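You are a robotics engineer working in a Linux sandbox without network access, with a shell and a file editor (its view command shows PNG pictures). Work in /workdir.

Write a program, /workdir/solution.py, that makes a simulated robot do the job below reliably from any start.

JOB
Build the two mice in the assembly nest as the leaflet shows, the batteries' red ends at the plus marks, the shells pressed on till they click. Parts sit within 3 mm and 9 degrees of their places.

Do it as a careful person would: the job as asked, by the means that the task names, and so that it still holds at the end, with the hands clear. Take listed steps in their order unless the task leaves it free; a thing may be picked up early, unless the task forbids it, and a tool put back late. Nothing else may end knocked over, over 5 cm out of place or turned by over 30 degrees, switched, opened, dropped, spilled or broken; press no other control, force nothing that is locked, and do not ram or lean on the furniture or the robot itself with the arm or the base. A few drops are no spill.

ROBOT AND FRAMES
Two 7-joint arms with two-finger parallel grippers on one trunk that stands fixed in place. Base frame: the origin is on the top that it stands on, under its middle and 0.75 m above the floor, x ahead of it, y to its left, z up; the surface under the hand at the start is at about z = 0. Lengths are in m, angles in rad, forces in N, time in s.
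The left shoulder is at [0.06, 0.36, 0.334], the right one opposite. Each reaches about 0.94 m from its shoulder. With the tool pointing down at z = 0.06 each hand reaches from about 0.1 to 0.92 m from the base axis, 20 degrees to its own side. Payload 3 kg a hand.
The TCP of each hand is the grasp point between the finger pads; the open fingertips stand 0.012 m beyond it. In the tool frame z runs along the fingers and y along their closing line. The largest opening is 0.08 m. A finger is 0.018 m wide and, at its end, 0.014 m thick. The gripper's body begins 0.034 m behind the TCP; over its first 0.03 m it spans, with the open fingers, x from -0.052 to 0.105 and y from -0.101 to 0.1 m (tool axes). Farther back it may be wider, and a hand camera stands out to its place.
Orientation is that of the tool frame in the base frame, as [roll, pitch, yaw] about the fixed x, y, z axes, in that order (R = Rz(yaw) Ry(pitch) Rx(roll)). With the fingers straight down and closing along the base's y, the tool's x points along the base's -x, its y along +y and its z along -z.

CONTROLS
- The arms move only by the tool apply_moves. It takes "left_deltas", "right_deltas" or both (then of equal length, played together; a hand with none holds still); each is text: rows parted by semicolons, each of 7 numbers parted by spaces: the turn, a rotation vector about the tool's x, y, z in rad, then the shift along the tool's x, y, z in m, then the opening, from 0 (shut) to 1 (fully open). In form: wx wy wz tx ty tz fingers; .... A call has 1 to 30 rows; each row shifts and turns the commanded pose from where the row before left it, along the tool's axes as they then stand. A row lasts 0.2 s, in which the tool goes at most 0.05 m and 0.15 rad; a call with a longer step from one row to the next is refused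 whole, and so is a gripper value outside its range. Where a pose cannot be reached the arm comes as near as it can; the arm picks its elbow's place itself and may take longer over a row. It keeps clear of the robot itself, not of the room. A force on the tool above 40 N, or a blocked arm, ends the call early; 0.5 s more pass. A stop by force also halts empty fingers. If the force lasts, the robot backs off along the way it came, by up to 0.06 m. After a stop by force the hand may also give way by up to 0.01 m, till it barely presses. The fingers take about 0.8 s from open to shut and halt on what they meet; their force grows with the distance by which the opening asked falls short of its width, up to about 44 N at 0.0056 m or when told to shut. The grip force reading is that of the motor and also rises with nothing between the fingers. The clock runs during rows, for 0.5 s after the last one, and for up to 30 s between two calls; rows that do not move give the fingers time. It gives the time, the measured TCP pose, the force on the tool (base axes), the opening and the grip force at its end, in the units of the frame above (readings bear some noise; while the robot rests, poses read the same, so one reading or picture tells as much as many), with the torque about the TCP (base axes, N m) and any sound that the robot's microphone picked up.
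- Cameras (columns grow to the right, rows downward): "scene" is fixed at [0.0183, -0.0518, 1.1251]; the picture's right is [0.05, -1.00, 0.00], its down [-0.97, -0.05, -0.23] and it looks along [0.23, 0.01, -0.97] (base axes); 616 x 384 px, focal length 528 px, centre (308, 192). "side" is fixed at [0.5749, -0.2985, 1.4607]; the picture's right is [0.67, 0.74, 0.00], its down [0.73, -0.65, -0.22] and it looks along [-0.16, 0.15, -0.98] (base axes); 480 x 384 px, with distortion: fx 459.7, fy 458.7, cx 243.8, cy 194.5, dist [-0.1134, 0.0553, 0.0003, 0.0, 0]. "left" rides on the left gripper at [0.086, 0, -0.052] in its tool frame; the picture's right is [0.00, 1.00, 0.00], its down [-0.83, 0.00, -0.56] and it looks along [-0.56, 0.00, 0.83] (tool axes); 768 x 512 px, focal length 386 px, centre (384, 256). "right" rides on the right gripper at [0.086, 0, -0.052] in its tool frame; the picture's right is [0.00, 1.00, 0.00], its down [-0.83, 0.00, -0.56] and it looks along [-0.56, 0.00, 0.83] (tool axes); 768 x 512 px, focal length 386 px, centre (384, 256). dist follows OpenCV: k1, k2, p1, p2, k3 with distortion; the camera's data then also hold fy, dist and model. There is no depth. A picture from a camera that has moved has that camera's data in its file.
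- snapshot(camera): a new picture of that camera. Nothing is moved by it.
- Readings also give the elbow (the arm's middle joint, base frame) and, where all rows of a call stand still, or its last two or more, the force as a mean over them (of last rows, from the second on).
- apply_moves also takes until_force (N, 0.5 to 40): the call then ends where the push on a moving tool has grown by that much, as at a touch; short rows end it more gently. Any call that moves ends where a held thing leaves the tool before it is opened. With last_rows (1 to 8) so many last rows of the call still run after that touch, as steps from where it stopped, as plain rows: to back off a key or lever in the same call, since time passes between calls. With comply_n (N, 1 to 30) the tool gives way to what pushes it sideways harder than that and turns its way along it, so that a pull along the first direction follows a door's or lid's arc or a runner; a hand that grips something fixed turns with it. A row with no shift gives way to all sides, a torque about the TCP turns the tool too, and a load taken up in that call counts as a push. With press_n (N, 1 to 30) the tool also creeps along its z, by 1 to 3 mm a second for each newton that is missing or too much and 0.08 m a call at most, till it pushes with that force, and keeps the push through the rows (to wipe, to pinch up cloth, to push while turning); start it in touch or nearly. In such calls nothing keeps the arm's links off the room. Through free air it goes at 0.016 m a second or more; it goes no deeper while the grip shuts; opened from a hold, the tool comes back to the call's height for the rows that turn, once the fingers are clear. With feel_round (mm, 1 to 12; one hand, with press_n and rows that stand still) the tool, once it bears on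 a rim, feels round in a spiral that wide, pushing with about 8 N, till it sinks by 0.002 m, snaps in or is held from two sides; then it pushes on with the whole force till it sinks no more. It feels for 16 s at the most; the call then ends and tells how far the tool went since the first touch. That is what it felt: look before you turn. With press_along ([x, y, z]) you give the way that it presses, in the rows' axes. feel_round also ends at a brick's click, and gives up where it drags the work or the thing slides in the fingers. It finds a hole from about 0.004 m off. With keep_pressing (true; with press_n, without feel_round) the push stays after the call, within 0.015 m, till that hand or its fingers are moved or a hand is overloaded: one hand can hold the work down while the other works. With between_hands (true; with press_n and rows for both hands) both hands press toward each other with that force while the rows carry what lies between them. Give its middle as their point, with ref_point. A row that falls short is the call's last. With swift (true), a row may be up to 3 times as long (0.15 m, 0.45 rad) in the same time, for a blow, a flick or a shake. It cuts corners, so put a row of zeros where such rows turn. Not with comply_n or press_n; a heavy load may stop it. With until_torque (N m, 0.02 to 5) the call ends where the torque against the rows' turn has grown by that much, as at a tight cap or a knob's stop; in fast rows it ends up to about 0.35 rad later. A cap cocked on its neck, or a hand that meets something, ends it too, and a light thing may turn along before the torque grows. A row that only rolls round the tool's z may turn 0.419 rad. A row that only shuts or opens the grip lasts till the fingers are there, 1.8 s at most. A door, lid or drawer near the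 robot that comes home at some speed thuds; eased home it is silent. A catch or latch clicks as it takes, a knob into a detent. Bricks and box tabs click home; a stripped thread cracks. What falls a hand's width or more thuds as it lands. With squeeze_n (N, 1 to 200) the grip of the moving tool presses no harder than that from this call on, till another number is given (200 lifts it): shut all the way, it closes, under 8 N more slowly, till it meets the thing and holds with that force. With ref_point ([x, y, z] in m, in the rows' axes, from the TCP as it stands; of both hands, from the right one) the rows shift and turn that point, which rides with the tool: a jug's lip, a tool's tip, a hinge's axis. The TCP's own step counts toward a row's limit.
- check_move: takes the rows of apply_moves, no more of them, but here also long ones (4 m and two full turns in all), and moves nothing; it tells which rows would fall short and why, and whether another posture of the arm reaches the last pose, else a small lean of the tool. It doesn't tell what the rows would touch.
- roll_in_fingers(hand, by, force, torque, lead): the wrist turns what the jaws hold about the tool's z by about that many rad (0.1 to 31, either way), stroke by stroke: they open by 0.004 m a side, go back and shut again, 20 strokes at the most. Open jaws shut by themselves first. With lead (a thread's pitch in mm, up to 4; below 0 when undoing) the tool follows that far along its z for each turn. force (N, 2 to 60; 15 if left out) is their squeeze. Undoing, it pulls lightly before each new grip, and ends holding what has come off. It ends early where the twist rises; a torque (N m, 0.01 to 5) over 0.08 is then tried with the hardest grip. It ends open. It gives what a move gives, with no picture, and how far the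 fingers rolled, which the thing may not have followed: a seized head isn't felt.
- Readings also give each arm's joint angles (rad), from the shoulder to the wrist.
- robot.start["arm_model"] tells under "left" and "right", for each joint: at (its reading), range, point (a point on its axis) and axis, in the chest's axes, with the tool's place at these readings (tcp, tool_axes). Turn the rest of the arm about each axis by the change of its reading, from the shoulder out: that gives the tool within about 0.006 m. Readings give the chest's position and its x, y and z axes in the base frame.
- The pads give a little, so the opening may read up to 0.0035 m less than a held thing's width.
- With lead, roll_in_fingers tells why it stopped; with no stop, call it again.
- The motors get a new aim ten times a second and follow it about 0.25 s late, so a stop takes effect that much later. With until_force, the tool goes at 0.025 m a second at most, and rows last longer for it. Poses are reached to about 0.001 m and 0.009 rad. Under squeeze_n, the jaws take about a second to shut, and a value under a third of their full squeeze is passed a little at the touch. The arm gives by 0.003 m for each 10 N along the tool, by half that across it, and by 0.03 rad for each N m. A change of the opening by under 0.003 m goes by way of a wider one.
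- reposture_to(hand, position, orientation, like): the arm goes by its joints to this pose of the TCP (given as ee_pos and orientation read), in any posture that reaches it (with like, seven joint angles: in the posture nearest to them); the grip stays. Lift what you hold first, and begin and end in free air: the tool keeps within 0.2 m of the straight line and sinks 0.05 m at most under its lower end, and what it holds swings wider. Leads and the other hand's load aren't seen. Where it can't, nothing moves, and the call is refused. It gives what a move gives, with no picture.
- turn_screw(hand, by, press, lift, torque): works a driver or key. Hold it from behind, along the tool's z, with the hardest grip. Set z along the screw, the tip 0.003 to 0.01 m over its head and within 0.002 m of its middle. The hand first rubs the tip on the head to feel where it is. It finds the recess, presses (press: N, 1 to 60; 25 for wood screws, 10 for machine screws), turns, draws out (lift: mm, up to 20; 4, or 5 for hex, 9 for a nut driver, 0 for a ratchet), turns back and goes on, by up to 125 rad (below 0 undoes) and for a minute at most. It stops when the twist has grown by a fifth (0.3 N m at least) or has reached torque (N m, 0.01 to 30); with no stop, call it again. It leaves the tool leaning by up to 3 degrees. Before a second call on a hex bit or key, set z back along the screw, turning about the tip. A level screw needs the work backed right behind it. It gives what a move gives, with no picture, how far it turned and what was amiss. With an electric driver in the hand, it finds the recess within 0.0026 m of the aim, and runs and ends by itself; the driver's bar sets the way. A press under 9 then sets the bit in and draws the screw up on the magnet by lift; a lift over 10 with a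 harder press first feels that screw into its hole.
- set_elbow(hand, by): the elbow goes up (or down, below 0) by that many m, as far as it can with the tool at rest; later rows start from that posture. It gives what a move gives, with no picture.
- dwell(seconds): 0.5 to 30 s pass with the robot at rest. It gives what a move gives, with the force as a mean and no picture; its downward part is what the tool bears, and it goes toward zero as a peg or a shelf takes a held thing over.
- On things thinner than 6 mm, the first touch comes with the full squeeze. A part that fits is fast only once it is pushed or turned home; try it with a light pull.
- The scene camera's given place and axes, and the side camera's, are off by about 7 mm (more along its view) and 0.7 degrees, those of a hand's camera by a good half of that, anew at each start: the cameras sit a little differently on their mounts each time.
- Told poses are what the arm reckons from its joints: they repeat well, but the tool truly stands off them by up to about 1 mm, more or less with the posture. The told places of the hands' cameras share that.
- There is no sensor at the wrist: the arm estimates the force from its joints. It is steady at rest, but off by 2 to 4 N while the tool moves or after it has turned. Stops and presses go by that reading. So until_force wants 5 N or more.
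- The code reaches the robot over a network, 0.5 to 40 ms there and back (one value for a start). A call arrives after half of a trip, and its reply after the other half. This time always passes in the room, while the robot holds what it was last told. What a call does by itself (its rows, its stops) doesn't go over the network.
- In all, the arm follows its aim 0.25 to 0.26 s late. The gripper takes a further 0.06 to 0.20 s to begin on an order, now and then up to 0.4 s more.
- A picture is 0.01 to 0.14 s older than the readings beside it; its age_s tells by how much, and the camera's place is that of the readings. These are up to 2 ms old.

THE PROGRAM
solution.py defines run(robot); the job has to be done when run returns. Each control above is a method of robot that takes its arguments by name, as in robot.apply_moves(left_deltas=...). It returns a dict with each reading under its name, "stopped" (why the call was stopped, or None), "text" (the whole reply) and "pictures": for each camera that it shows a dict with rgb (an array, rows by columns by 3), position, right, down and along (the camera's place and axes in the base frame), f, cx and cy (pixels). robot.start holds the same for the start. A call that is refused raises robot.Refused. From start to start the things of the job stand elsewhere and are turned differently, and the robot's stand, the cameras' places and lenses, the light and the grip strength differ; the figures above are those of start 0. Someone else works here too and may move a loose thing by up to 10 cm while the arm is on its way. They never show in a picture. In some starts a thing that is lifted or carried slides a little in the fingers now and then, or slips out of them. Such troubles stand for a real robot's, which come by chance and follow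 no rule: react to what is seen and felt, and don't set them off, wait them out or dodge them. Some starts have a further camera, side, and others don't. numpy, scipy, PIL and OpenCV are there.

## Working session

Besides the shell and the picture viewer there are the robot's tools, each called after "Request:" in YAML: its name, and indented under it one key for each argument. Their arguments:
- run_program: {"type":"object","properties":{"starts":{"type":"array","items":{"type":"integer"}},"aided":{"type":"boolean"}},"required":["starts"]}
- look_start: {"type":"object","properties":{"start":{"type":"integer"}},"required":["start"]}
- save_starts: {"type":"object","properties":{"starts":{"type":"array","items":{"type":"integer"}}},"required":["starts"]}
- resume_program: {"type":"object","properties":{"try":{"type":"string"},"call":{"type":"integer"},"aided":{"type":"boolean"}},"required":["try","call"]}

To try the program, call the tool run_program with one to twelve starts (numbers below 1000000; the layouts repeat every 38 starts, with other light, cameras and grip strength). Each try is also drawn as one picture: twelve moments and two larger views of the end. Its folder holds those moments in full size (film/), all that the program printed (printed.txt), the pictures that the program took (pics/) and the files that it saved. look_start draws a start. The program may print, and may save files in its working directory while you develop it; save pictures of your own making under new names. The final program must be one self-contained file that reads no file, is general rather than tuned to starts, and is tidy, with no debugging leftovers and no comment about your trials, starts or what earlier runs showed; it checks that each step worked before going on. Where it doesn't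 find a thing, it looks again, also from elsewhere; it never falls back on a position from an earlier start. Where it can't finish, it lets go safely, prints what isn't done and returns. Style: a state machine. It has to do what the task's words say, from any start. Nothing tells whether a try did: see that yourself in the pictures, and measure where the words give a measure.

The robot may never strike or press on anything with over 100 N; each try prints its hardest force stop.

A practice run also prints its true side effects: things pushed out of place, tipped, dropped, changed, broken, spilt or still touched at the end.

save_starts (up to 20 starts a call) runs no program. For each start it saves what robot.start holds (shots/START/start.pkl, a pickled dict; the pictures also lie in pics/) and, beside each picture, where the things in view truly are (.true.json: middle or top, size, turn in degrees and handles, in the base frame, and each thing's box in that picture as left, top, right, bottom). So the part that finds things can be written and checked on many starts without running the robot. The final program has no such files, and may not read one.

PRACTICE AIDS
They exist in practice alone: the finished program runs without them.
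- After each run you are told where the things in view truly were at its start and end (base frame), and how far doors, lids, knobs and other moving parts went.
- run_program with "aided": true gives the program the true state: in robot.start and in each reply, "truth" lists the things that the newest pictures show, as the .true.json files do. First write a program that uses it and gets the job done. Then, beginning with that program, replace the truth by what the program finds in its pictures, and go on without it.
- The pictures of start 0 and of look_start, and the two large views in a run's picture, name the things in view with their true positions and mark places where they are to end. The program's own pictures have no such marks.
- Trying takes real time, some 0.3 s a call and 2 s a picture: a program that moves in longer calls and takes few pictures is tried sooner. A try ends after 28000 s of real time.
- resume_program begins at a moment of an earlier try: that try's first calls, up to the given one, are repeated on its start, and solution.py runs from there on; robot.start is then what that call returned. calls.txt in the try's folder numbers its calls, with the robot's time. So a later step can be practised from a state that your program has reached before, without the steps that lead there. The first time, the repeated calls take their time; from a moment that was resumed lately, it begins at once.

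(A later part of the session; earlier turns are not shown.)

```bash
cd /workdir/dev/src; cat g_* i_*
```

```text
# ---------------------------------------------------------------- kinds of things, their grips and their seats

SURE = 0.1      # grips that cost less are the ones to seat a part from


@dataclass(eq=False)
class Grip:
    tool: np.ndarray        # the tool's pose in the part's frame
    skew: np.ndarray        # the part of that by which the pads stand askew; the shutting fingers may turn it away
    width: float            # the part's width between the pads, square and askew
    span: float
    cost: float             # 0 for the surest grip

    @property
    def held(self):
        """The part's pose in the tool's frame, once it lies square between the pads."""
        return self.skew @ inverse(self.tool)


def both_ways(*angles):
    return (0, *(side * angle for angle in angles for side in (-1, 1)))


def pinch(x, tips, width, cost=0.0, y=0.0, yaw=0.0, length=17, tilts=(0,), twists=(0,), rolls=(0,)):
    """Grips from above on a piece of this width and length at (x, y), with the fingers' lowest point at the height tips (mm).

    The hand stands either way round; it is tilted about its closing line, twisted about the vertical and rolled sideways.
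    """
    grips = []
    for way, tilt, twist, roll in itertools.product((0, 180), tilts, twists, rolls):
        square = turn("z", yaw) @ turn("y", tilt) @ turn("z", way) @ DOWN
        if square[2, 0] < -0.7:     # the camera would hang lower than the fingers
            continue
        edge = apply(square, np.c_[PAD_EDGE[:, 0], np.zeros(len(PAD_EDGE)), PAD_EDGE[:, 1]])
        spot = np.average(edge, axis=0, weights=np.exp(-edge[:, 2] / 3))
        lift = tips - edge[:, 2].min() + (width / 2 + 12) * np.sin(abs(roll) * DEG)
        square = shift(*np.array([x - spot[0], y - spot[1], lift]) * MM) @ square
        tool = about(np.array([x, y, tips + 3]) * MM, turn("z", yaw + twist) @ turn("x", roll) @ turn("z", -yaw)) @ square
        span = (width + length * np.sin(abs(twist) * DEG)) / np.cos(twist * DEG) + 6 * np.sin(abs(roll) * DEG)
        extra = 0.3 * bool(tilt) + abs(tilt) / 40 + bool(twist) + abs(twist) / 20 + abs(roll) / 8
        grips.append(Grip(tool, inverse(square) @ tool, width * MM, span * MM, cost + extra))
    return grips


def turned_grips(grips, motion, cost=0.0):
    return [replace(grip, tool=motion @ grip.tool, cost=grip.cost + cost) for grip in grips]


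TILTS = both_ways(16, 32, 42, 50)


def base_grips():
    grips = pinch(-5, 1.2, 57.4, tilts=TILTS) + pinch(8, 1.2, 57.1, 0.4) + pinch(-18, 1.2, 57.5, 0.6, tilts=TILTS)
    return grips + pinch(-35, 9.5, 18.4, 2, tilts=TILTS) + pinch(-35, 9.5, 10.9, 2, yaw=90, tilts=TILTS)


def board_grips():
    grips = pinch(7.95, 9.8, 14.6, length=10, tilts=both_ways(12, 25, 38), twists=both_ways(20))
    grips += pinch(7.95, 7.8, 14.6, rolls=(-13, 13), tilts=both_ways(20))
    return grips + pinch(7.95, 5.5, 10, 1, yaw=90) + pinch(7.95, 9.8, 10, 1.2, yaw=90, length=14.6, tilts=TILTS, twists=both_ways(20))


def wheel_grips():
    grips = pinch(0, 3.6, 6.8)
    for (tilt, tips), side in itertools.product(((15, 4.9), (30, 5.7), (45, 5.9)), (-1, 1)):
        grips += turned_grips(pinch(0, tips, 6.8), turn("y", side * tilt), tilt / 40)
    for tilt in (-70, -55, -35, 35, 55, 70):
        grips += turned_grips(pinch(0, -3, 21.4, yaw=90), turn("x", tilt), 2)
    return grips


def battery_grips():
    grips = pinch(0, -2.2, 10, yaw=90) + pinch(0, -3.4, 10, 0.2, yaw=90, tilts=TILTS, twists=both_ways(20, 40))
    grips += pinch(0, -3.4, 43.7, 1.5, length=4, tilts=TILTS) + pinch(0, -0.8, 43.7, 1.8, length=4, tilts=TILTS)
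    for side in (-1, 1):
        leaning = side * np.array([33, 51])
        grips += pinch(side * 6, -3.6, 43.7, 2.5, length=4, tilts=leaning, twists=both_ways(15))
        grips += pinch(0, -3.4, 10, 1.5, y=side * 14, yaw=90, tilts=TILTS, twists=both_ways(30))
        grips += pinch(0, -3.6, 10, 2, y=side * 20, yaw=90, tilts=leaning, twists=both_ways(20, 35, 48))
    return grips


def receiver_grips():
    grips = pinch(0, 9.5, 15.6, length=7.5, tilts=TILTS, twists=both_ways(20))
    grips += pinch(0, 11, 7.5, 0.8, yaw=90, length=15.6, tilts=TILTS, twists=both_ways(25))
    for side, (axis, width, yaw) in itertools.product((-90, 90), (("y", 15.6, 0), ("x", 7.5, 90))):
        lying = about(14.8 * MM * UP, turn(axis, side))
        grips += turned_grips(pinch(0, 12, width, yaw=yaw, tilts=both_ways(25)), lying, 1)
        raising = turned_grips(pinch(0, 12, width, yaw=yaw, tilts=(-50, -46, 46, 50)), shift(z=3.5 * MM) @ lying)
        grips += [replace(grip, cost=SURE / 2) for grip in raising if lean(grip.tool) > 90 * DEG]
    return grips


def shell_grips(end, near):
    grips = pinch(end * near, 1.5, 57.3, tilts=TILTS, rolls=both_ways(7)) + pinch(end * 19, 1.5, 56.6, 1, tilts=TILTS)
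    grips += pinch(end * near, 9.2, 57.3, 1.2, tilts=TILTS) + pinch(end * 13, 1.5, 57.3, 1, tilts=TILTS, twists=(-15, 15), length=8)
    over = about(np.array([end * near, 0, 3.5]) * MM, turn("y", end * 164))
    return grips + turned_grips(pinch(end * near, -3, 57.3, tilts=both_ways(20, 36, 42, 55)), over, 1)


@functools.cache
def fingertip_poses():
    """The tool in all its slants, with its shut fingertips just above the origin."""
    return np.array([grip.tool for yaw in range(0, 180, 15) for grip in pinch(0, 2, 0, yaw=yaw, tilts=TILTS, rolls=both_ways(12, 24))])


FLAT = ("y", 0)
TOPPLES = [(axis, side * angle) for axis, angle in (("x", 12), ("y", 25), ("y", 50)) for side in (-1, 1)]  # let go at such a slant, a part falls flat
EITHER_WAY = (shift(), turn("z", 180))


@dataclass(eq=False)
class Kind:
    name: str
    mesh: Mesh
    count: int = 1
    yaws: range = range(0, 360, 15)         # the headings to try when looking for it
    seeds: int = 4                          # how many likely places to try
    least: float = 0.6                      # the least score at which it is worth a closer look
    plain: float = 1.0                      # the score that it should reach from close by
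    rests: tuple = (FLAT,)                  # the turns that give its ways of lying
    falls: tuple = ()                       # further ways of lying after a fall
    perches: bool = False                   # it may well lie aslant on other things
    round: bool = False                     # a turn about its y makes no difference
    grips: tuple = ()
    seat: np.ndarray = None                 # its place in the mouse (a base's: in its half of the nest)
    twins: tuple = (shift(),)               # turns that make no difference there
    hover: float = 0.015                    # how far above its seat it is lined up
    drop: float = 0.0                       # how far above its seat the fingers must stop
    squeeze: float = 200
    clicks: bool = False

    def rest_at(self, pose):
        """The way of lying that is nearest to a pose."""
        return max(self.rests + self.falls, key=lambda rest: max(turn(*rest)[2, :3] @ (pose @ twin)[2, :3] for twin in self.twins))


NEST = Kind("nest", nest_mesh(), yaws=range(-20, 21, 5), seeds=2)
LEAFLET = Kind("leaflet", leaflet_mesh())
HOLDER = Kind("holder", holder_mesh(), 2, range(-90, 90, 8))
CRADLE = shift(z=0.0258)    # a wheel's place in a holder

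BOARD = Kind("circuit board", board_mesh(), 2, plain=0.9, perches=True, grips=board_grips(), seat=shift(0.0192, 0, 0.0105), squeeze=25)
WHEEL = Kind("wheel", wheel_mesh(), 2, range(0, 360, 30), plain=0.9, falls=(("x", 55),), round=True, grips=wheel_grips(),
             seat=shift(0.02715, 0, 0.0251), twins=EITHER_WAY, squeeze=25)
BATTERY = Kind("battery", battery_mesh(), 2, plain=1.15, perches=True, round=True, grips=battery_grips(),
               seat=shift(-0.016, 0, 0.0132), hover=0.02, drop=0.0053, squeeze=25)
RECEIVER = Kind("receiver", receiver_mesh(), 2, range(0, 360, 20), 7, 0.9, 1.1, (FLAT, ("y", 90)), (("x", 90),),
                grips=receiver_grips(), seat=shift(-0.035, 0, 0.008), twins=EITHER_WAY, hover=0.013)

COLOURS = {"white": 0.055, "blue": -0.055}      # each mouse's half of the nest
BASES = {colour: Kind(f"{colour} base", base_mesh(colour), grips=base_grips(), seat=shift(y=y, z=0.0198), hover=0.022)
         for colour, y in COLOURS.items()}
SHELLS, COVERS = ({colour: Kind(f"{colour} {name}", shell_mesh(colour, end), plain=1.25, falls=(("y", end * 164),),
                                grips=shell_grips(end, near), seat=shift(z=0.0068), hover=0.035, clicks=True) for colour in COLOURS}
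                  for name, end, near in (("button shell", 1, 11.5), ("battery cover", -1, 9.5)))

# The leaflet's steps, each with the kind of part for either mouse.
STEPS = [BASES, *(dict.fromkeys(COLOURS, kind) for kind in (BOARD, WHEEL, BATTERY, RECEIVER)), SHELLS, COVERS]

# Things are looked for in this order, so that the plainer ones are blanked out for the rest.
SEARCH_ORDER = [[NEST], [LEAFLET], [HOLDER], [BOARD], [*BASES.values(), *SHELLS.values(), *COVERS.values()],
                [WHEEL], [BATTERY], [RECEIVER]]


def upright(kind, pose, up):
    """A pose with a round part turned about its axle so that its z points as far up as it can."""
    return pose @ turn("y", np.arctan2(pose[:3, 0] @ up, pose[:3, 2] @ up) / DEG) if kind.round else pose
# ---------------------------------------------------------------- choosing arms, grips and places

CARRY = HEADROOM + 0.012    # the height at which a load's lowest point travels
DETOUR = 6                  # the cost of setting a part down and gripping it anew
FUSSY = 8                   # how much more a grip's cost counts when the part is to be seated from it
LEVEL = 100 * DEG           # the fingers always point further down than this
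SHOVE = 0.065               # how far a part is pushed out of a tight place


@dataclass(eq=False)
class Reach:
    """How an arm brings its tool down to a pose, to pick a part up, put it down, press it or push it."""
    arm: Arm
    pose: np.ndarray
    rise: float                 # how far above the pose the arm arrives and leaves
    cost: float
    gap: float                  # how much wider than what they hold the fingers open
    joints: np.ndarray = None   # the posture up there
    grip: Grip = None
    host: Thing = None          # what the part is put on, if not on the bench
    place: np.ndarray = None    # the part's pose on the host, or on the bench
    colour: str = None          # the mouse that it is seated in
    drop: float = 0.0           # how far above that place the fingers must let go
    push: np.ndarray = None     # the motion that follows, if the part is pushed

    @property
    def raised(self):
        return shift(z=self.rise) @ self.pose

    @property
    def stations(self):
        return [self.raised, self.pose] + ([] if self.push is None else [self.push @ self.pose])

    @property
    def target(self):
        return self.host.pose @ self.place if self.host else self.place


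@functools.cache
def finger_points(opening):
    mesh = fingers_mesh(opening)
    points = np.vstack([np.linspace(a, b, int(np.linalg.norm(b - a) / 0.003) + 2) for a, b in mesh.points[mesh.edges]])
    return np.unique(points[points[:, 2] > -0.036].round(4), axis=0)


def fingers_at(pose, opening):
    return apply(pose, finger_points(round(opening / MM)))


def gripping(part, grip):
    """The tool's pose for a grip on a part, raised a little if the fingertips would touch the bench."""
    pose = part.pose @ grip.tool
    return shift(z=np.clip(0.8 * MM - fingers_at(pose, grip.span)[:, 2].min(), 0, 2 * MM)) @ pose


def finger_cost(pose, width, gap, things):
    """How tight it is for the fingers at a pose, shut on a part and opened by a gap; infinite if they touch something."""
    points = np.vstack([fingers_at(pose, width), fingers_at(pose, width + gap)])
    room, side_room = clearance(np.stack([points, points + 3 * MM * UP]), 0, things + [TABLE], 4 * MM)
    return 2 - side_room / (2 * MM) if room > 0.3 * MM else np.inf


def rise_for(tool, part):
    return max(CARRY - min(part.points[:, 2].min(), tool[2, 3] - TIP), 0.035)


class Planner:
    def __init__(self, space, bench):
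        self.space, self.bench = space, bench
        self.spoilt = Counter()     # what has gone wrong with this step so far, as extra cost

    def _posed(self, reaches, things):
        """Those reaches that an arm can make, each with its best posture, cheapest first."""
        found = []
        for arm in self.space.arms:
            own = [reach for reach in reaches if reach.arm is arm]
            if not own:
                continue
            joints, strain = arm.postures(np.array([reach.stations for reach in own]))
            smooth = np.abs(np.diff(joints, axis=1)).max((1, 3)) < 0.6
            cost = np.where(smooth, strain.max(1), np.inf)
            which, kind = np.nonzero(np.isfinite(cost))
            room = self.space.body_room(arm, joints[which, :, kind], things + [TABLE], self.space.other(arm).rest).min(-1)
            cost[which, kind] += np.where(room > 0.003, 40 * (MARGIN - room) + 500 * np.maximum(0.0055 - room, 0), np.inf)
            found += [replace(reach, joints=joints[k, 0, cost[k].argmin()], cost=reach.cost + cost[k].min())
                      for k, reach in enumerate(own) if np.isfinite(cost[k].min())]
        return sorted(found, key=lambda reach: reach.cost)

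    def _in_the_way(self, things, point):
        return nearby(things + self.space.stands + self.space.berths + self.space.tall, point, 0.06)

    # ------------------------------------------------------------ picking up

    def picks(self, part, others, costs):
        """Ways to pick a part up, by its grips with a cost between two bounds."""
        reaches, close = [], self._in_the_way(others, part.centre)
        for grip in part.kind.grips:
            if costs[0] <= grip.cost < costs[1] and lean(part.pose @ grip.tool) > LEVEL:
                pose = gripping(part, grip)
                cost, gap = min((finger_cost(pose, grip.span, gap, close) + extra, gap) for gap, extra in ((0.012, 0), (0.006, 0.6)))
                reaches += [Reach(arm, pose, rise_for(pose, part), cost + grip.cost + self.spoilt[arm, grip], gap, grip=grip)
                            for arm in self.space.arms if np.isfinite(cost)]
        return self._posed(reaches, others + [part])

    def fetch(self, part, colours, without=None):
        """The best way to pick a part up for seating in one of these mice, or for setting it aside; or None."""
        others = [thing for thing in self.bench.around(part.centre, 0.3, part) if thing is not without]
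        options = []
        for costs in itertools.pairwise((0, 0.5, 1.5, 2.5, np.inf)):
            for pick in self.picks(part, others, costs)[:12]:
                if not options or pick.cost + FUSSY * pick.grip.cost < min(total for total, _, _ in options):
                    seating = self.seating(pick.arm, part, pick.grip.held, pick.grip.width, colours)
                    options += [(pick.cost + seating.cost + FUSSY * pick.grip.cost, pick, True)] if seating else []
                options.append((pick.cost + self.detour(part), pick, False))
            options.sort(key=lambda option: option[0])
            while options and options[0][0] < costs[1] + self.detour(part) + 1:
                total, pick, direct = options.pop(0)
                if direct or self.standing(pick.arm, part, pick.grip.held, pick.grip.width):
                    return replace(pick, cost=total)
        return None

    def detour(self, part):
        return DETOUR * (3 if part.kind is WHEEL else 1) + self.spoilt[part.kind]

    # ------------------------------------------------------------ putting down

    def _placings(self, arm, part, held, width, goals):
        """Ways to put a held part down; each goal is a host, a pose on it and a mouse's colour."""
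        kind, reaches = part.kind, []
        held = upright(kind, held, -UP)
        for host, place, colour in goals:
            goal = replace(part, pose=place if host is None else host.pose @ place)
            pose = goal.pose @ inverse(held)
            if lean(pose) < LEVEL:
                continue
            fall = 0 if host else max(MM - fingers_at(pose, width)[:, 2].min(), 0)
            drop, gap = (kind.drop, 0.004) if colour and kind.drop else (fall, 0.008)
            pose = shift(z=drop) @ pose
            cost = finger_cost(pose, width, gap, self.bench.around(goal.centre, 0.06, part)) + self.spoilt[arm, colour]
            if np.isfinite(cost) and fall < 0.008:
                reaches.append(Reach(arm, pose, rise_for(pose, goal), cost, gap, host=host, place=place, colour=colour, drop=drop))
        return self._posed(reaches, self.bench.around(self.bench.nest.centre, 1, part))

    def seating(self, arm, part, held, width, colours):
        """The best way to seat a held part in one of these mice, or None."""
        goals = [(self.bench.mice.get(colour, self.bench.nest), part.kind.seat @ twin, colour)
                 for colour in colours for twin in part.kind.twins]
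        return next(iter(self._placings(arm, part, held, width, goals)), None)

    def _free_spots(self, arm, part):
        """Spots on the bench with room for a part, within easy reach of this arm and of one that reaches the nest."""
        nest = self.bench.nest.centre
        spots = np.array([(x, nest[1] + y, 0.004) for x in np.arange(0.14, 0.6, 0.02) for y in np.arange(-0.48, 0.49, 0.02)])
        things = self.bench.around(nest, 1, part) + self.space.stands + self.space.berths + self.space.tall
        room = clearance(spots[:, None], part.mesh.radius, things, 0.05)

        def stretch(arm, points):
            return np.maximum(np.abs(np.linalg.norm((points - arm.shoulder)[..., :2], axis=-1) - 0.51) - 0.17, 0)

        cost = 60 * (0.05 - room) + np.linalg.norm(spots - nest, axis=1) + 20 * stretch(arm, spots)
        cost += 20 * np.min([stretch(other, spots) + stretch(other, nest) for other in self.space.arms], axis=0)
        cost[room < 0.005] = np.inf
        for _ in range(6):
            best = spots[cost.argmin()]
            if np.isfinite(cost.min()):
                yield best[:2]
            cost[np.linalg.norm(spots - best, axis=1) < 0.07] = np.inf

    def standing(self, arm, part, held, width):
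        """The best way to set a held part down where it can be picked up well, or None."""
        kind, fallback = part.kind, None
        if kind is WHEEL:
            wheels = [wheel for wheel in self.bench.of(WHEEL) if wheel is not part]
            goals = [(holder, CRADLE @ twin, None) for holder in self.bench.of(HOLDER) for twin in EITHER_WAY
                     if not any(overlap(holder, wheel) for wheel in wheels)]
            for reach in self._placings(arm, part, held, width, goals):
                return reach
        spots = list(self._free_spots(arm, part))
        for rest in (*kind.rests, *TOPPLES, *kind.falls):
            lying = resting(part.mesh, rest)
            for spot in spots:
                goals = [(None, shift(*spot) @ turn("z", yaw) @ lying @ twin, None)
                         for yaw in range(0, 360, 45) for twin in kind.twins[:1 if rest is FLAT else 2]]
                for reach in self._placings(arm, part, held, width, goals)[:3]:
                    after = replace(part, pose=reach.place @ inverse(lying) @ resting(part.mesh, FLAT) if rest in TOPPLES else reach.place)
                    picks = self.picks(after, self.bench.around(after.centre, 0.2, part), (0, SURE))
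                    if any(self._serves_nest(pick.arm) for pick in picks):
                        return reach
                    fallback = fallback or reach
            if fallback:
                return fallback
        return None

    def _serves_nest(self, arm):
        poses = [self.bench.nest.pose @ shift(x, y, 0.04) @ DOWN for x in (-0.035, 0.027) for y in COLOURS.values()]
        return np.isfinite(arm.postures(np.array(poses))[1].min(1)).all()

    def destination(self, arm, grip, colours):
        """Where the part in this hand goes next."""
        seating = self.seating(arm, arm.load, arm.grip, grip.width, colours)
        if seating and seating.cost + FUSSY * grip.cost < self.detour(arm.load):
            return seating
        return self.standing(arm, arm.load, arm.grip, grip.width) or seating

    def pressing(self, shell, colour):
        """The best way to set two fingertips on the dome of a shell that lies on its seat, or None."""
        mouse, x = self.bench.mice[colour], 0.022 * np.sign(shell.mesh.centre[0])
        poses = [mouse.pose @ shell.kind.seat @ shift(x, 0, shell.mesh.high[2] + TIP) @ twin @ DOWN for twin in EITHER_WAY]
        reaches = [Reach(arm, pose, rise_for(pose, shell), self.spoilt[arm, colour], 0.012, host=mouse, place=shell.kind.seat, colour=colour)
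                   for arm in self.space.arms for pose in poses]
        return next(iter(self._posed(reaches, self.bench.around(shell.centre, 1))), None)

    # ------------------------------------------------------------ parts that can't be gripped as they lie

    def burden(self, part):
        """A part that lies on this one, or None."""
        return next((other for other in self.bench.parts if other.kind is not WHEEL and other.centre[2] > part.centre[2] + MM
                     and other.mesh.radius < part.mesh.radius and lies_over(other, part)), None)

    def neighbours(self, part):
        """The parts round this one that could be moved away, nearest first."""
        others = [other for other in nearby(self.bench.parts, part.centre, 0.1) if other is not part and other.kind is not WHEEL]
        return [other for other in sorted(others, key=lambda other: np.linalg.norm(other.centre - part.centre)) if self.fetch(other, ())]

    def _pushes(self, part, others, angle):
        """Ways to push a part toward a heading with the sides of the fingertips, best of all spread apart behind its middle."""
        frame = shift(*part.centre[:2], max(part.points[:, 2].min(), 0)) @ turn("z", angle)
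        outline, way = apply(inverse(frame), part.points), frame[:3, 0]
        close, breadth, push = self._in_the_way(others, part.centre), np.ptp(outline[:, 1]), shift(*way * SHOVE)
        poses = np.concatenate([shift(outline[:, 0].min() - 0.012, side * 0.3 * breadth) @ fingertip_poses() for side in (0, -1, 1)])
        spread = (np.abs(poses[:, 1, 1]) > 0.9) & (np.abs(poses[:, 2, 1]) < 0.1) & (np.abs(poses[:, 1, 3]) < 0.1 * breadth)
        costs = 1 - spread + 4 * np.abs(poses[:, 1, 3]) / breadth + (1 + poses[:, 2, 2])
        poses = frame @ poses
        balls = apply(np.array([poses, push @ poses]), HAND_BALLS[:, :3])
        room = clearance(balls, HAND_BALLS[:, 3], close + self.space.fixed + [TABLE], 0.01).min(0)
        steps, reaches = np.arange(0.03, -0.04, -0.002)[:, None, None] * way, []
        for k in np.argsort(costs - 400 * room)[:40]:
            gap = 0.45 * breadth * spread[k]
            points = fingers_at(poses[k], gap)[::3]
            touching = clearance(np.vstack([points, points + 0.006 * UP]) + steps, 0, [part], 0.004) < 0.002
            pose = shift(*steps[min(np.flatnonzero(touching).max(initial=0) + 1, len(steps) - 1), 0]) @ poses[k]
            cost = max(finger_cost(shift(*way * SHOVE * share) @ pose, gap, 0, close) for share in (0, 0.33, 0.67, 1))
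            reaches += [Reach(arm, pose, rise_for(pose, part), cost + costs[k] + self.spoilt[arm, angle], gap, push=push)
                        for arm in self.space.arms if np.isfinite(cost)]
        return self._posed(reaches, others)

    def shove(self, part, colours):
        """The best way to push a part out of a tight place, and whether it should then be fit to grip."""
        others = self.bench.around(part.centre, 0.3, part)
        walls, points = self.space.fixed + self.space.tall, part.points + 2 * MM * UP
        start = clearance(points, 0, others + walls, 0.003)
        headings = []
        for angle in range(0, 360, 20):
            way = turn("z", angle)[:3, 0] * SHOVE
            if clearance(points + np.array([0.33, 0.67, 1.2])[:, None, None] * way, 0, others + walls).min() >= start:
                headings.append((clearance((part.centre + way)[None], 0, walls + self.space.berths, 0.2)
                                 + clearance((part.centre + way)[None], 0, others, 0.06), angle))
        fallback = None
        for _, angle in sorted(headings, reverse=True):
            for reach in self._pushes(part, others, angle)[:1]:
                if self.fetch(replace(part, pose=reach.push @ part.pose), colours, part):
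                    return reach, True
                fallback = fallback or reach
        return fallback, False

    def remedy(self, part, colours):
        """For a part that can't be gripped: a neighbour to set aside, a way to push it, or None."""
        others = self.neighbours(part)
        for other in others:
            if self.fetch(part, colours, other):
                return other
        shove, promising = self.shove(part, colours)
        return shove if promising or not others else others[0]
```

```bash
cd /workdir/dev/src; cat j_*
```

```text
# ---------------------------------------------------------------- the job

SURVEY_VIEWS = {"left": ((0.36, 0.55, 0), (0.38, 0.3, 0), (0.33, 0.08, 0)),     # the camera's x, y and sideways tilt
                "right": ((0.33, -0.13, 0), (0.38, -0.34, 0), (0.38, -0.39, -28))}
NUDGES = np.array([(0, 0, 0), (0, 0, 0), (1.2, 0, 0), (-1.2, 0, 0)]) * MM     # where to aim, try by try, along the tool's axes
SWEEPS = ((0.32, (0.18, 0.47), 4), (0.22, (0.12, 0.3, 0.5), 6))     # searches of the bench: distance, x of the rows, columns
PATIENCE = 16       # setbacks in a row before giving up


class State(Enum):
    SURVEY = auto()     # find the nest, the leaflet and the parts from high up
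    CHOOSE = auto()     # decide which part comes next
    SEARCH = auto()     # look elsewhere for a part that is missing
    EXAMINE = auto()    # look closely at the part and its neighbours
    PLAN = auto()       # choose arm and grip, or something to move out of the way first
    SHOVE = auto()      # push a part out of a tight place
    GRASP = auto()
    INSPECT = auto()    # measure how the part lies in the fingers, and decide where it goes
    ALIGN = auto()      # carry it there and line it up
    LOWER = auto()      # lower it by feel, and press a shell till it clicks
    RELEASE = auto()
    PRESS = auto()      # press on a shell that hasn't clicked yet
    CHECK = auto()      # see that it sits in its place
    RECOVER = auto()    # get clear after a setback
    FINISH = auto()
    DONE = auto()


class Job:
    def __init__(self, robot):
        self.rig = Rig(robot)
        self.space = self.rig.space
        self.bench = Bench(self.space)
        self.planner = Planner(self.space, self.bench)
        self.steps = [dict(step) for step in STEPS]     # what is still to be built
        self.arm = self.rig.arms[0]                     # the arm at work
        self.part, self.colours = None, []              # the part in hand, and the mice that may take it (none: set it aside)
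        self.pick = self.put = None
        self.search_views, self.given_up = [], set()    # where to look for what is missing, and kinds that weren't found
        self.second_views = []                          # a view from the side that didn't agree with the one from above
        self.surveys = self.sweeps = self.setbacks = self.tries = self.presses = 0

    def run(self):
        state = State.SURVEY
        while state is not State.DONE:
            try:
                state = getattr(self, state.name.lower())()
            except (Setback, self.rig.robot.Refused) as trouble:
                print(f"Setback in {state.name}: {trouble}")
                self.setbacks += 1
                state = State.RECOVER if self.setbacks < PATIENCE else State.FINISH

    # ------------------------------------------------------------ looking round

    def survey(self):
        if self.surveys == 4:
            return State.FINISH
        aside = np.array([(0, 0), (-0.05, 0.06), (0.02, 0.11), (-0.03, 0.03)][self.surveys])
        self.surveys += 1
        for arm in self.rig.arms:
            self.rig.move(arm, shift(z=max(0.38 - arm.pose[2, 3], 0)) @ arm.aim, pace=0.04, rest=0)
            self.rig.jaws(arm, OPEN)
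        views = []
        for arm in self.rig.arms:
            for *spot, tilt in SURVEY_VIEWS[arm.name]:
                cameras = [shift(*spot + aside, 0.43) @ turn("x", tilt) @ turn("z", yaw) @ turn("x", 180) for yaw in (0, 180)]
                views.append(self.view_from([arm], cameras, 0, park=bool(views)))
        self.bench.scan(views, list(self.bench.things))
        if not (self.bench.of(NEST) and self.bench.of(LEAFLET)):
            print("The nest or the leaflet isn't found; looking again.")
            return State.SURVEY
        self.space.lay_out(self.bench.nest, *self.bench.of(LEAFLET))
        view = self.look_at(self.bench.nest.centre, 0.24)
        self.refit(self.bench.nest, view, (4, 4, 0.7, 0.2, 0.2, 0.5), (12, 4, 2))
        self.refresh(view, self.bench.nest.centre, 0.15)
        return State.CHOOSE

    def view_from(self, arms, cameras, costs, park=True):
        """A view from the handiest of these camera poses."""
        ways = [(cost + 0.3 * (arm is not self.arm), joints, pose, arm) for arm in arms
                for cost, joints, pose in self.rig.ways_to(arm, np.array(cameras) @ inverse(arm.mount), costs)[:1]]
        if not ways:
            raise Setback("no arm can look there")
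        _, joints, pose, arm = min(ways, key=lambda way: way[0] + self.planner.spoilt[way[3]])
        self.use(arm, park)
        self.planner.spoilt[arm] += 1
        self.rig.swing(arm, joints, pose)
        self.planner.spoilt[arm] -= 1
        return self.rig.look(arm)

    def look_at(self, point, distance):
        options = list(itertools.product((1, 1.25, 1.6), range(0, 360, 30), (0, -17, -34, -46, 17)))
        cameras = [shift(*point[:2]) @ turn("z", yaw) @ turn("x", tilt) @ shift(z=distance * further) @ turn("x", 180)
                   for further, yaw, tilt in options]
        return self.view_from(self.rig.arms, cameras, [4 * (further - 1) + abs(tilt) / 40 for further, _, tilt in options])

    def use(self, arm, park=True):
        if park:
            self.rig.park(self.space.other(arm))
        self.arm = arm

    def refit(self, thing, view, slack, reaches, also=()):
        others = scene_of(self.bench.around(thing.centre, thing.mesh.radius, thing) + list(also))
        thing.pose, thing.score = fit(thing.mesh, thing.pose, [view], others, slack, reaches)

    def refresh(self, view, point, reach, stale=()):
        """Find afresh the loose things that a view shows round a point, and any that are missing."""
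        hidden = view.covered(view.fingers)
        stale = list(stale)
        for thing in self.bench.parts + self.bench.of(HOLDER):
            column, row = np.clip(view.project(thing.points), 0, np.array(hidden.shape[::-1]) - 1).astype(int).T
            if hidden[row, column].mean() < 0.1 and np.linalg.norm(thing.centre - point) < reach:
                stale.append(thing)
        found = self.bench.scan([view] + self.second_views, set(stale), (point[:2] - reach, point[:2] + reach))
        for thing in set(stale):
            if self.bench.missing()[thing.kind] and not any(coincides(thing, [other]) for other in found if other.kind is thing.kind):
                self.miss(thing.kind, thing.centre)
        return found

    def miss(self, kind, point):
        """Note that a part is gone from where it was, so that the search begins there."""
        self.bench.upset.add(kind)
        self.search_views[:0] = [(point * (1, 1, 0), distance) for distance in (0.2, 0.3)]

    def search(self):
        if not self.search_views:
            if self.sweeps == len(SWEEPS):
                self.given_up.update(self.bench.missing())
                return State.CHOOSE
            distance, rows, columns = SWEEPS[self.sweeps]
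            points = [np.array([x, self.bench.nest.centre[1] + y, 0]) for x in rows for y in np.linspace(-0.42, 0.42, columns)]
            points.sort(key=lambda point: np.linalg.norm(point - self.arm.pose[:3, 3]))
            self.search_views = [(point, distance) for point in points]
            self.sweeps += 1
            self.bench.upset.update(self.bench.missing())
            self.bench.ghosts.clear()
        point, distance = self.search_views.pop(0)
        self.refresh(self.look_at(point, distance), point, 0.85 * distance)
        return State.CHOOSE

    # ------------------------------------------------------------ deciding

    def choose(self):
        if not self.steps:
            return State.FINISH
        self.rig.jaws(self.arm, OPEN)
        if set(self.bench.missing()) - self.given_up:
            return State.SEARCH
        step = self.steps[0]
        in_nest = [part for part in self.bench.parts if part.kind not in step.values() and lies_over(part, self.bench.nest)
                   and (part.kind is not WHEEL or WHEEL in self.bench.upset)]
        choices = [(part, []) for part in in_nest] or [(part, [colour for colour in step if step[colour] is part.kind])
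                                                       for part in self.bench.of(*step.values())]
        if not choices:
            return State.FINISH
        picks = [self.planner.fetch(*choice) for choice in choices]
        costs = [(pick.cost + 0.5 * (pick.arm is not self.arm) if pick else 100) - 200 * lies_over(part, self.bench.nest)
                 for pick, (part, _) in zip(picks, choices)]
        best = int(np.argmin(costs))
        self.part, self.colours = choices[best]
        self.arm = picks[best].arm if picks[best] else self.arm
        return State.EXAMINE

    def examine(self):
        expected, point = self.part, self.part.centre
        view = self.look_at(point, 0.19)
        for mouse in nearby(self.bench.mice.values(), point, 0):
            self.refit(mouse, view, (2, 2, 0.7, 0.3, 0.3, 1.5), (8, 4, 2))
        found = [thing for thing in self.refresh(view, point, 0.14, [expected]) if thing.kind is expected.kind]
        self.part = min(found, key=lambda thing: np.linalg.norm(thing.centre - point), default=None)
        if not self.part:
            self.bench.ghosts.append(expected)
            raise Setback(f"the {expected.kind.name} isn't where it was")
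        if self.part.score < self.part.kind.plain and self.sweeps < len(SWEEPS):
            self.bench.things.remove(self.part)
            self.bench.ghosts.append(self.part)
            self.miss(self.part.kind, point)
            raise Setback(f"what seemed to be a {expected.kind.name} doesn't look like one from close by")
        return self.judge(self.colours) or State.PLAN

    def plan(self):
        obstacle = self.planner.burden(self.part)
        self.pick = None if obstacle else self.planner.fetch(self.part, self.colours)
        if self.pick:
            return State.GRASP
        remedy = obstacle or self.planner.remedy(self.part, self.colours)
        if not remedy:
            raise Setback(f"there is no way to grip the {self.part.kind.name}")
        self.setbacks += 0.5
        if isinstance(remedy, Reach):
            self.pick = remedy
            return State.SHOVE
        self.part, self.colours = remedy, []
        return State.EXAMINE

    def shove(self):
        reach, arm, rig = self.pick, self.pick.arm, self.rig
        self.planner.spoilt[arm, round(np.arctan2(*reach.push[1::-1, 3]) / DEG) % 360] += 2
        if self.touch_down(reach, 0):
            raise Setback(f"the fingers met something beside the {self.part.kind.name}")
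        start = arm.aim
        rig.slide(arm, reach.push @ start, pace=0.004, until_force=10)
        way = (arm.pose - start)[:3, 3] * (1, 1, 0)
        self.part.pose = shift(*0.8 * way) @ self.part.pose
        self.bench.upset.add(self.part.kind)
        rig.move(arm, shift(*-0.006 * unit(way)) @ arm.aim, rest=0)
        self.lift()
        rig.jaws(arm, OPEN)
        return State.EXAMINE

    def touch_down(self, reach, beyond):
        """Bring the empty fingers down to a pose, or so far beyond it; true if they met something."""
        arm, rig = reach.arm, self.rig
        self.second_views = []
        self.lift()
        self.use(arm)
        rig.jaws(arm, reach.gap)
        rig.swing(arm, reach.joints, reach.raised)
        rig.move(arm, shift(z=0.012 if beyond else 0.03) @ reach.pose, until_force=10)
        return not rig.slide(arm, shift(z=-beyond) @ reach.pose, pace=0.001 if beyond else 0.004, until_force=7)

    # ------------------------------------------------------------ picking up

    def grasp(self):
        part, pick, arm, rig = self.part, self.pick, self.pick.arm, self.rig
        self.use(arm)
        self.planner.spoilt[arm, pick.grip] += 2
        self.planner.spoilt[arm] += 0.5
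        rig.jaws(arm, OPEN)
        rig.swing(arm, pick.joints, pick.raised)
        rig.move(arm, shift(z=min(0.045, pick.rise)) @ pick.pose, until_force=10)
        before, aslant = part.pose, lean(part.pose) > 3 * DEG
        view = rig.look(arm)
        self.refit(part, view, (2, 2, 1.5, 3, 3, 3) if aslant else (2, 2, 0.35, 0.4, 0.4, 3), (12, 4, 2))
        part.pose = upright(part.kind, part.pose, UP)
        if part.score < (0.3 if part.kind.clicks or self.second_views else 0.5) or gap(before, part.pose)[0] > 0.006:
            part.pose, self.second_views = before, [view]
            self.planner.spoilt[arm, pick.grip] -= 1.5
            raise Setback(f"the {part.kind.name} doesn't show where it lay")
        self.second_views = []
        pose = gripping(part, pick.grip)
        arm.opening = min(pick.grip.span + pick.gap, OPEN)
        rig.move(arm, shift(z=0.028) @ pose, rest=4, until_force=10)
        rig.slide(arm, pose, pace=0.004, until_force=7)
        if arm.pose[2, 3] > pose[2, 3] + 0.002:
            raise Setback(f"the fingers met something {(arm.pose[2, 3] - pose[2, 3]) / MM:.0f} mm above the {part.kind.name}")
        rig.jaws(arm, 0, part.kind.squeeze)
        if not pick.grip.width - 0.004 < arm.width < pick.grip.span + 0.002:
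            width = arm.width
            rig.jaws(arm, pick.grip.span + pick.gap)
            raise Setback(f"the fingers shut to {width / MM:.1f} mm on the {part.kind.name}")
        square = arm.width < (pick.grip.width + pick.grip.span) / 2
        nominal = pick.grip.held if square else inverse(pick.grip.tool)
        arm.grip = pose_of(step_of(inverse(arm.pose) @ part.pose @ pick.grip.tool) * (1, 0, 1, 0, 1, 0)) @ nominal
        arm.load, self.tries, self.presses = part, 0, 0
        self.bench.things.remove(part)
        self.planner.spoilt[arm, pick.grip] -= 1.5
        self.planner.spoilt[arm] -= 0.5
        rig.move(arm, shift(z=pick.rise) @ pose)
        return State.INSPECT

    def measure_grip(self, view):
        """Fit the held part; gives how far it has shifted in the fingers."""
        arm, part = self.arm, self.part
        if arm.width < 0.002:
            raise Setback(f"the {part.kind.name} has left the fingers")
        home = part.pose = arm.pose @ arm.grip
        others, axes = scene_of(self.bench.around(part.centre, 0.15)), arm.pose[:3, :3]
        pose, score = fit(part.mesh, home, [view], others, (1, 0.4, 0.5, 1, 1.5, 1.2), (4, 2, 2), axes)
        for slip, swing in ((0, 0), (0.004, 0), (0, 12), (0, -12), (0.002, 24), (0.002, -24)):
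            seed = arm.pose @ about(0.6 * TIP * UP, turn("y", swing)) @ shift(z=slip) @ arm.grip
            wide = fit(part.mesh, seed, [view], others, (1, 0.5, 3, 2, 8, 3), (14, 4, 2), axes, home)
            pose, score = wide if wide[1] > score + 0.06 else (pose, score)
        part.pose, part.score = pose, score
        arm.grip = upright(part.kind, inverse(arm.pose) @ pose, -UP)
        return np.linalg.norm(part.points - apply(home, part.mesh.points), axis=1).max() if not part.kind.round \
            else np.linalg.norm(part.centre - apply(home, part.mesh.centre))

    def inspect(self):
        self.measure_grip(self.rig.look(self.arm))
        doubtful = self.part.score < 0.3 or self.tries >= len(NUDGES)
        self.put = self.planner.destination(self.arm, self.pick.grip, [] if doubtful else self.colours)
        if not self.put:
            raise Setback(f"there is no way to put the {self.part.kind.name} down")
        return State.ALIGN

    # ------------------------------------------------------------ putting down

    def goal(self):
        """The tool's pose that brings the held part to its place."""
        return self.put.target @ inverse(self.arm.grip)

    def align(self):
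        arm, put, rig = self.arm, self.put, self.rig
        self.planner.spoilt[arm, put.colour] += 1
        rig.swing(arm, put.joints, put.raised)
        self.planner.spoilt[arm, put.colour] -= 1
        rig.move(arm, shift(z=self.part.kind.hover) @ self.goal(), until_force=10)
        view = rig.look(arm)
        if self.measure_grip(view) > 0.003:
            raise Setback(f"the {self.part.kind.name} has shifted in the fingers")
        if put.host:
            self.refit(put.host, view, (1.5, 1.5, 0.6, 0.3, 0.3, 1), (8, 4, 2), [self.part])
        return State.LOWER

    def lower(self):
        arm, put, kind, rig = self.arm, self.put, self.part.kind, self.rig
        goal = shift(z=put.drop) @ self.goal()
        aim = goal @ shift(*NUDGES[self.tries % len(NUDGES)])
        self.tries += 1
        rig.sounds.clear()
        near = 0.01 - put.drop / 2
        if rig.slide(arm, shift(z=kind.hover - put.drop) @ aim, shift(z=near) @ aim, pace=0.005, until_force=8):
            aim = shift(*0.7 * (arm.aim - arm.pose)[:2, 3]) @ aim
            rig.slide(arm, shift(z=near) @ aim, shift(z=-0.003) @ aim, pace=0.001, rest=0, until_force=6)
        clicks = kind.clicks and put.colour

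        def height():
            return arm.pose[2, 3] - goal[2, 3]

        if clicks and height() < 0.0045 and not self.heard_click():
            rig.slide(arm, shift(z=-0.015) @ arm.pose, pace=0.001, rest=0, until_force=22)
        elif not clicks and height() > 0.0015:
            rig.slide(arm, shift(z=-height() - 0.004) @ arm.pose, pace=0.001, rest=0, until_force=9)
        if arm.width < 0.002:
            raise Setback(f"the {kind.name} has left the fingers")
        if height() > (0.002 if put.host and not clicks else 0.0045) and self.tries < 2 * len(NUDGES) and not self.heard_click():
            raise Setback(f"the {kind.name} stopped {height() / MM:.1f} mm short")
        return State.RELEASE

    def heard_click(self):
        return self.part.kind.clicks and any(word in str(self.rig.sounds) for word in ("snap", "click"))

    def let_go(self, gap):
        arm = self.arm
        self.part.pose = arm.pose @ arm.grip
        self.bench.things.append(self.part)
        arm.load = None
        self.rig.jaws(arm, arm.width + gap)

    def release(self):
        arm, put, part = self.arm, self.put, self.part
        self.let_go(put.gap)
        part.pose = put.target
        self.rig.move(arm, shift(z=0.01) @ arm.aim, pace=0.004, rest=0)
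        if put.colour:
            return State.CHECK
        if lean(part.pose) > 3 * DEG:
            self.bench.upset.add(part.kind)
        self.planner.spoilt[part.kind] += 3
        self.setbacks += 0.5
        self.lift()
        return State.CHOOSE

    def press(self):
        arm, rig = self.put.arm, self.rig
        self.presses += 1
        rig.sounds.clear()
        self.touch_down(self.put, 0.008)
        for force in (20, 30):
            if not self.heard_click():
                rig.slide(arm, shift(z=-0.02) @ arm.pose, pace=0.001, rest=0, until_force=force)
        rig.move(arm, shift(z=0.005) @ arm.pose, rest=0)
        return State.CHECK

    def check(self):
        arm, put, part = self.arm, self.put, self.part
        self.rig.move(arm, shift(z=0.025) @ arm.aim)
        self.rig.jaws(arm, OPEN)
        view = self.rig.look(arm)
        self.refit(put.host, view, (1.5, 1.5, 0.6, 0.3, 0.3, 1), (8, 4, 2))
        part.pose = put.target
        if not self.heard_click():
            self.refit(part, view, (2, 2, 1.5, 2, 2, 3), (10, 4, 2))
        state = (self.heard_click() or part.score > 0.3) and self.judge([put.colour])
        if not state:
            self.bench.upset.add(part.kind)
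            raise Setback(f"the {part.kind.name} doesn't seem to sit in its place")
        self.lift()
        return state

    def judge(self, colours):
        """What follows if the part lies at its place in one of these mice: the next part, or pressing it home."""
        part, middle = self.part, shift(*self.part.mesh.centre)
        for colour, twin in itertools.product(colours, part.kind.twins):
            host = self.bench.mice.get(colour, self.bench.nest)
            distance, angle = gap(host.pose @ part.kind.seat @ twin @ middle, upright(part.kind, part.pose, UP) @ middle)
            if part.kind.clicks and not self.heard_click():
                self.put = self.planner.pressing(part, colour) if distance < 0.006 and angle < 9 * DEG and self.presses < 2 else None
                return self.put and State.PRESS
            if distance < 0.0025 and angle < 6 * DEG:
                self.count_in(colour)
                return State.CHOOSE
        return None

    def count_in(self, colour):
        part, bench = self.part, self.bench
        bench.things.remove(part)
        bench.built.append(part)
        if colour in bench.mice:
            bench.mice[colour].mesh = bench.mice[colour].mesh.joined(part.mesh, part.kind.seat)
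        else:
            bench.mice[colour] = replace(part)
        del self.steps[0][colour]
        self.steps = [step for step in self.steps if step]
        self.planner.spoilt.clear()
        self.rig.sounds.clear()
        self.search_views, self.setbacks, self.sweeps, self.presses = [], 0, 0, 0
        print(f"The {colour} mouse has its {part.kind.name}.")

    # ------------------------------------------------------------ setbacks and the end

    def lift(self):
        """Rise straight up till the fingers and their load are above all that lies on the bench."""
        arm = self.arm
        lowest = min(arm.pose[2, 3] - TIP, apply(arm.pose @ arm.grip, arm.load.mesh.points)[:, 2].min() if arm.load else np.inf)
        if lowest < CARRY - 0.003:
            self.rig.move(arm, shift(z=CARRY - lowest + arm.pose[2, 3] - arm.aim[2, 3]) @ arm.aim)

    def recover(self):
        arm = self.arm
        if arm.load and arm.width < 0.002:
            self.miss(arm.load.kind, (arm.before + arm.pose)[:3, 3] / 2)
            self.bench.ghosts.clear()
            arm.load = None
            arm.opening = arm.width
        self.lift()
        if arm.load:
            return State.INSPECT
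        return State.CHOOSE if self.bench.of(NEST) and self.bench.of(LEAFLET) else State.SURVEY

    def finish(self):
        arm = self.arm
        try:
            if arm.load:
                self.lift()
                self.put = self.planner.standing(arm, arm.load, arm.grip, arm.width)
                if self.put:
                    self.rig.swing(arm, self.put.joints, self.put.raised)
        except (Setback, self.rig.robot.Refused) as trouble:
            print(f"Setback while putting the {self.part.kind.name} away: {trouble}")
        try:
            if arm.load:
                self.rig.slide(arm, shift(z=TIP - arm.pose[2, 3]) @ arm.pose, pace=0.004, until_force=6)
                self.let_go(0.008)
            self.lift()
            self.rig.park(arm)
            self.rig.park(self.space.other(arm))
        except (Setback, self.rig.robot.Refused) as trouble:
            print(f"Setback while withdrawing: {trouble}")
        undone = [f"the {colour} mouse's {kind.name}" for step in self.steps for colour, kind in step.items()]
        print("Not built in: " + ", ".join(undone) if undone else "Both mice are built.")
        return State.DONE


def run(robot):
    Job(robot).run()
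```

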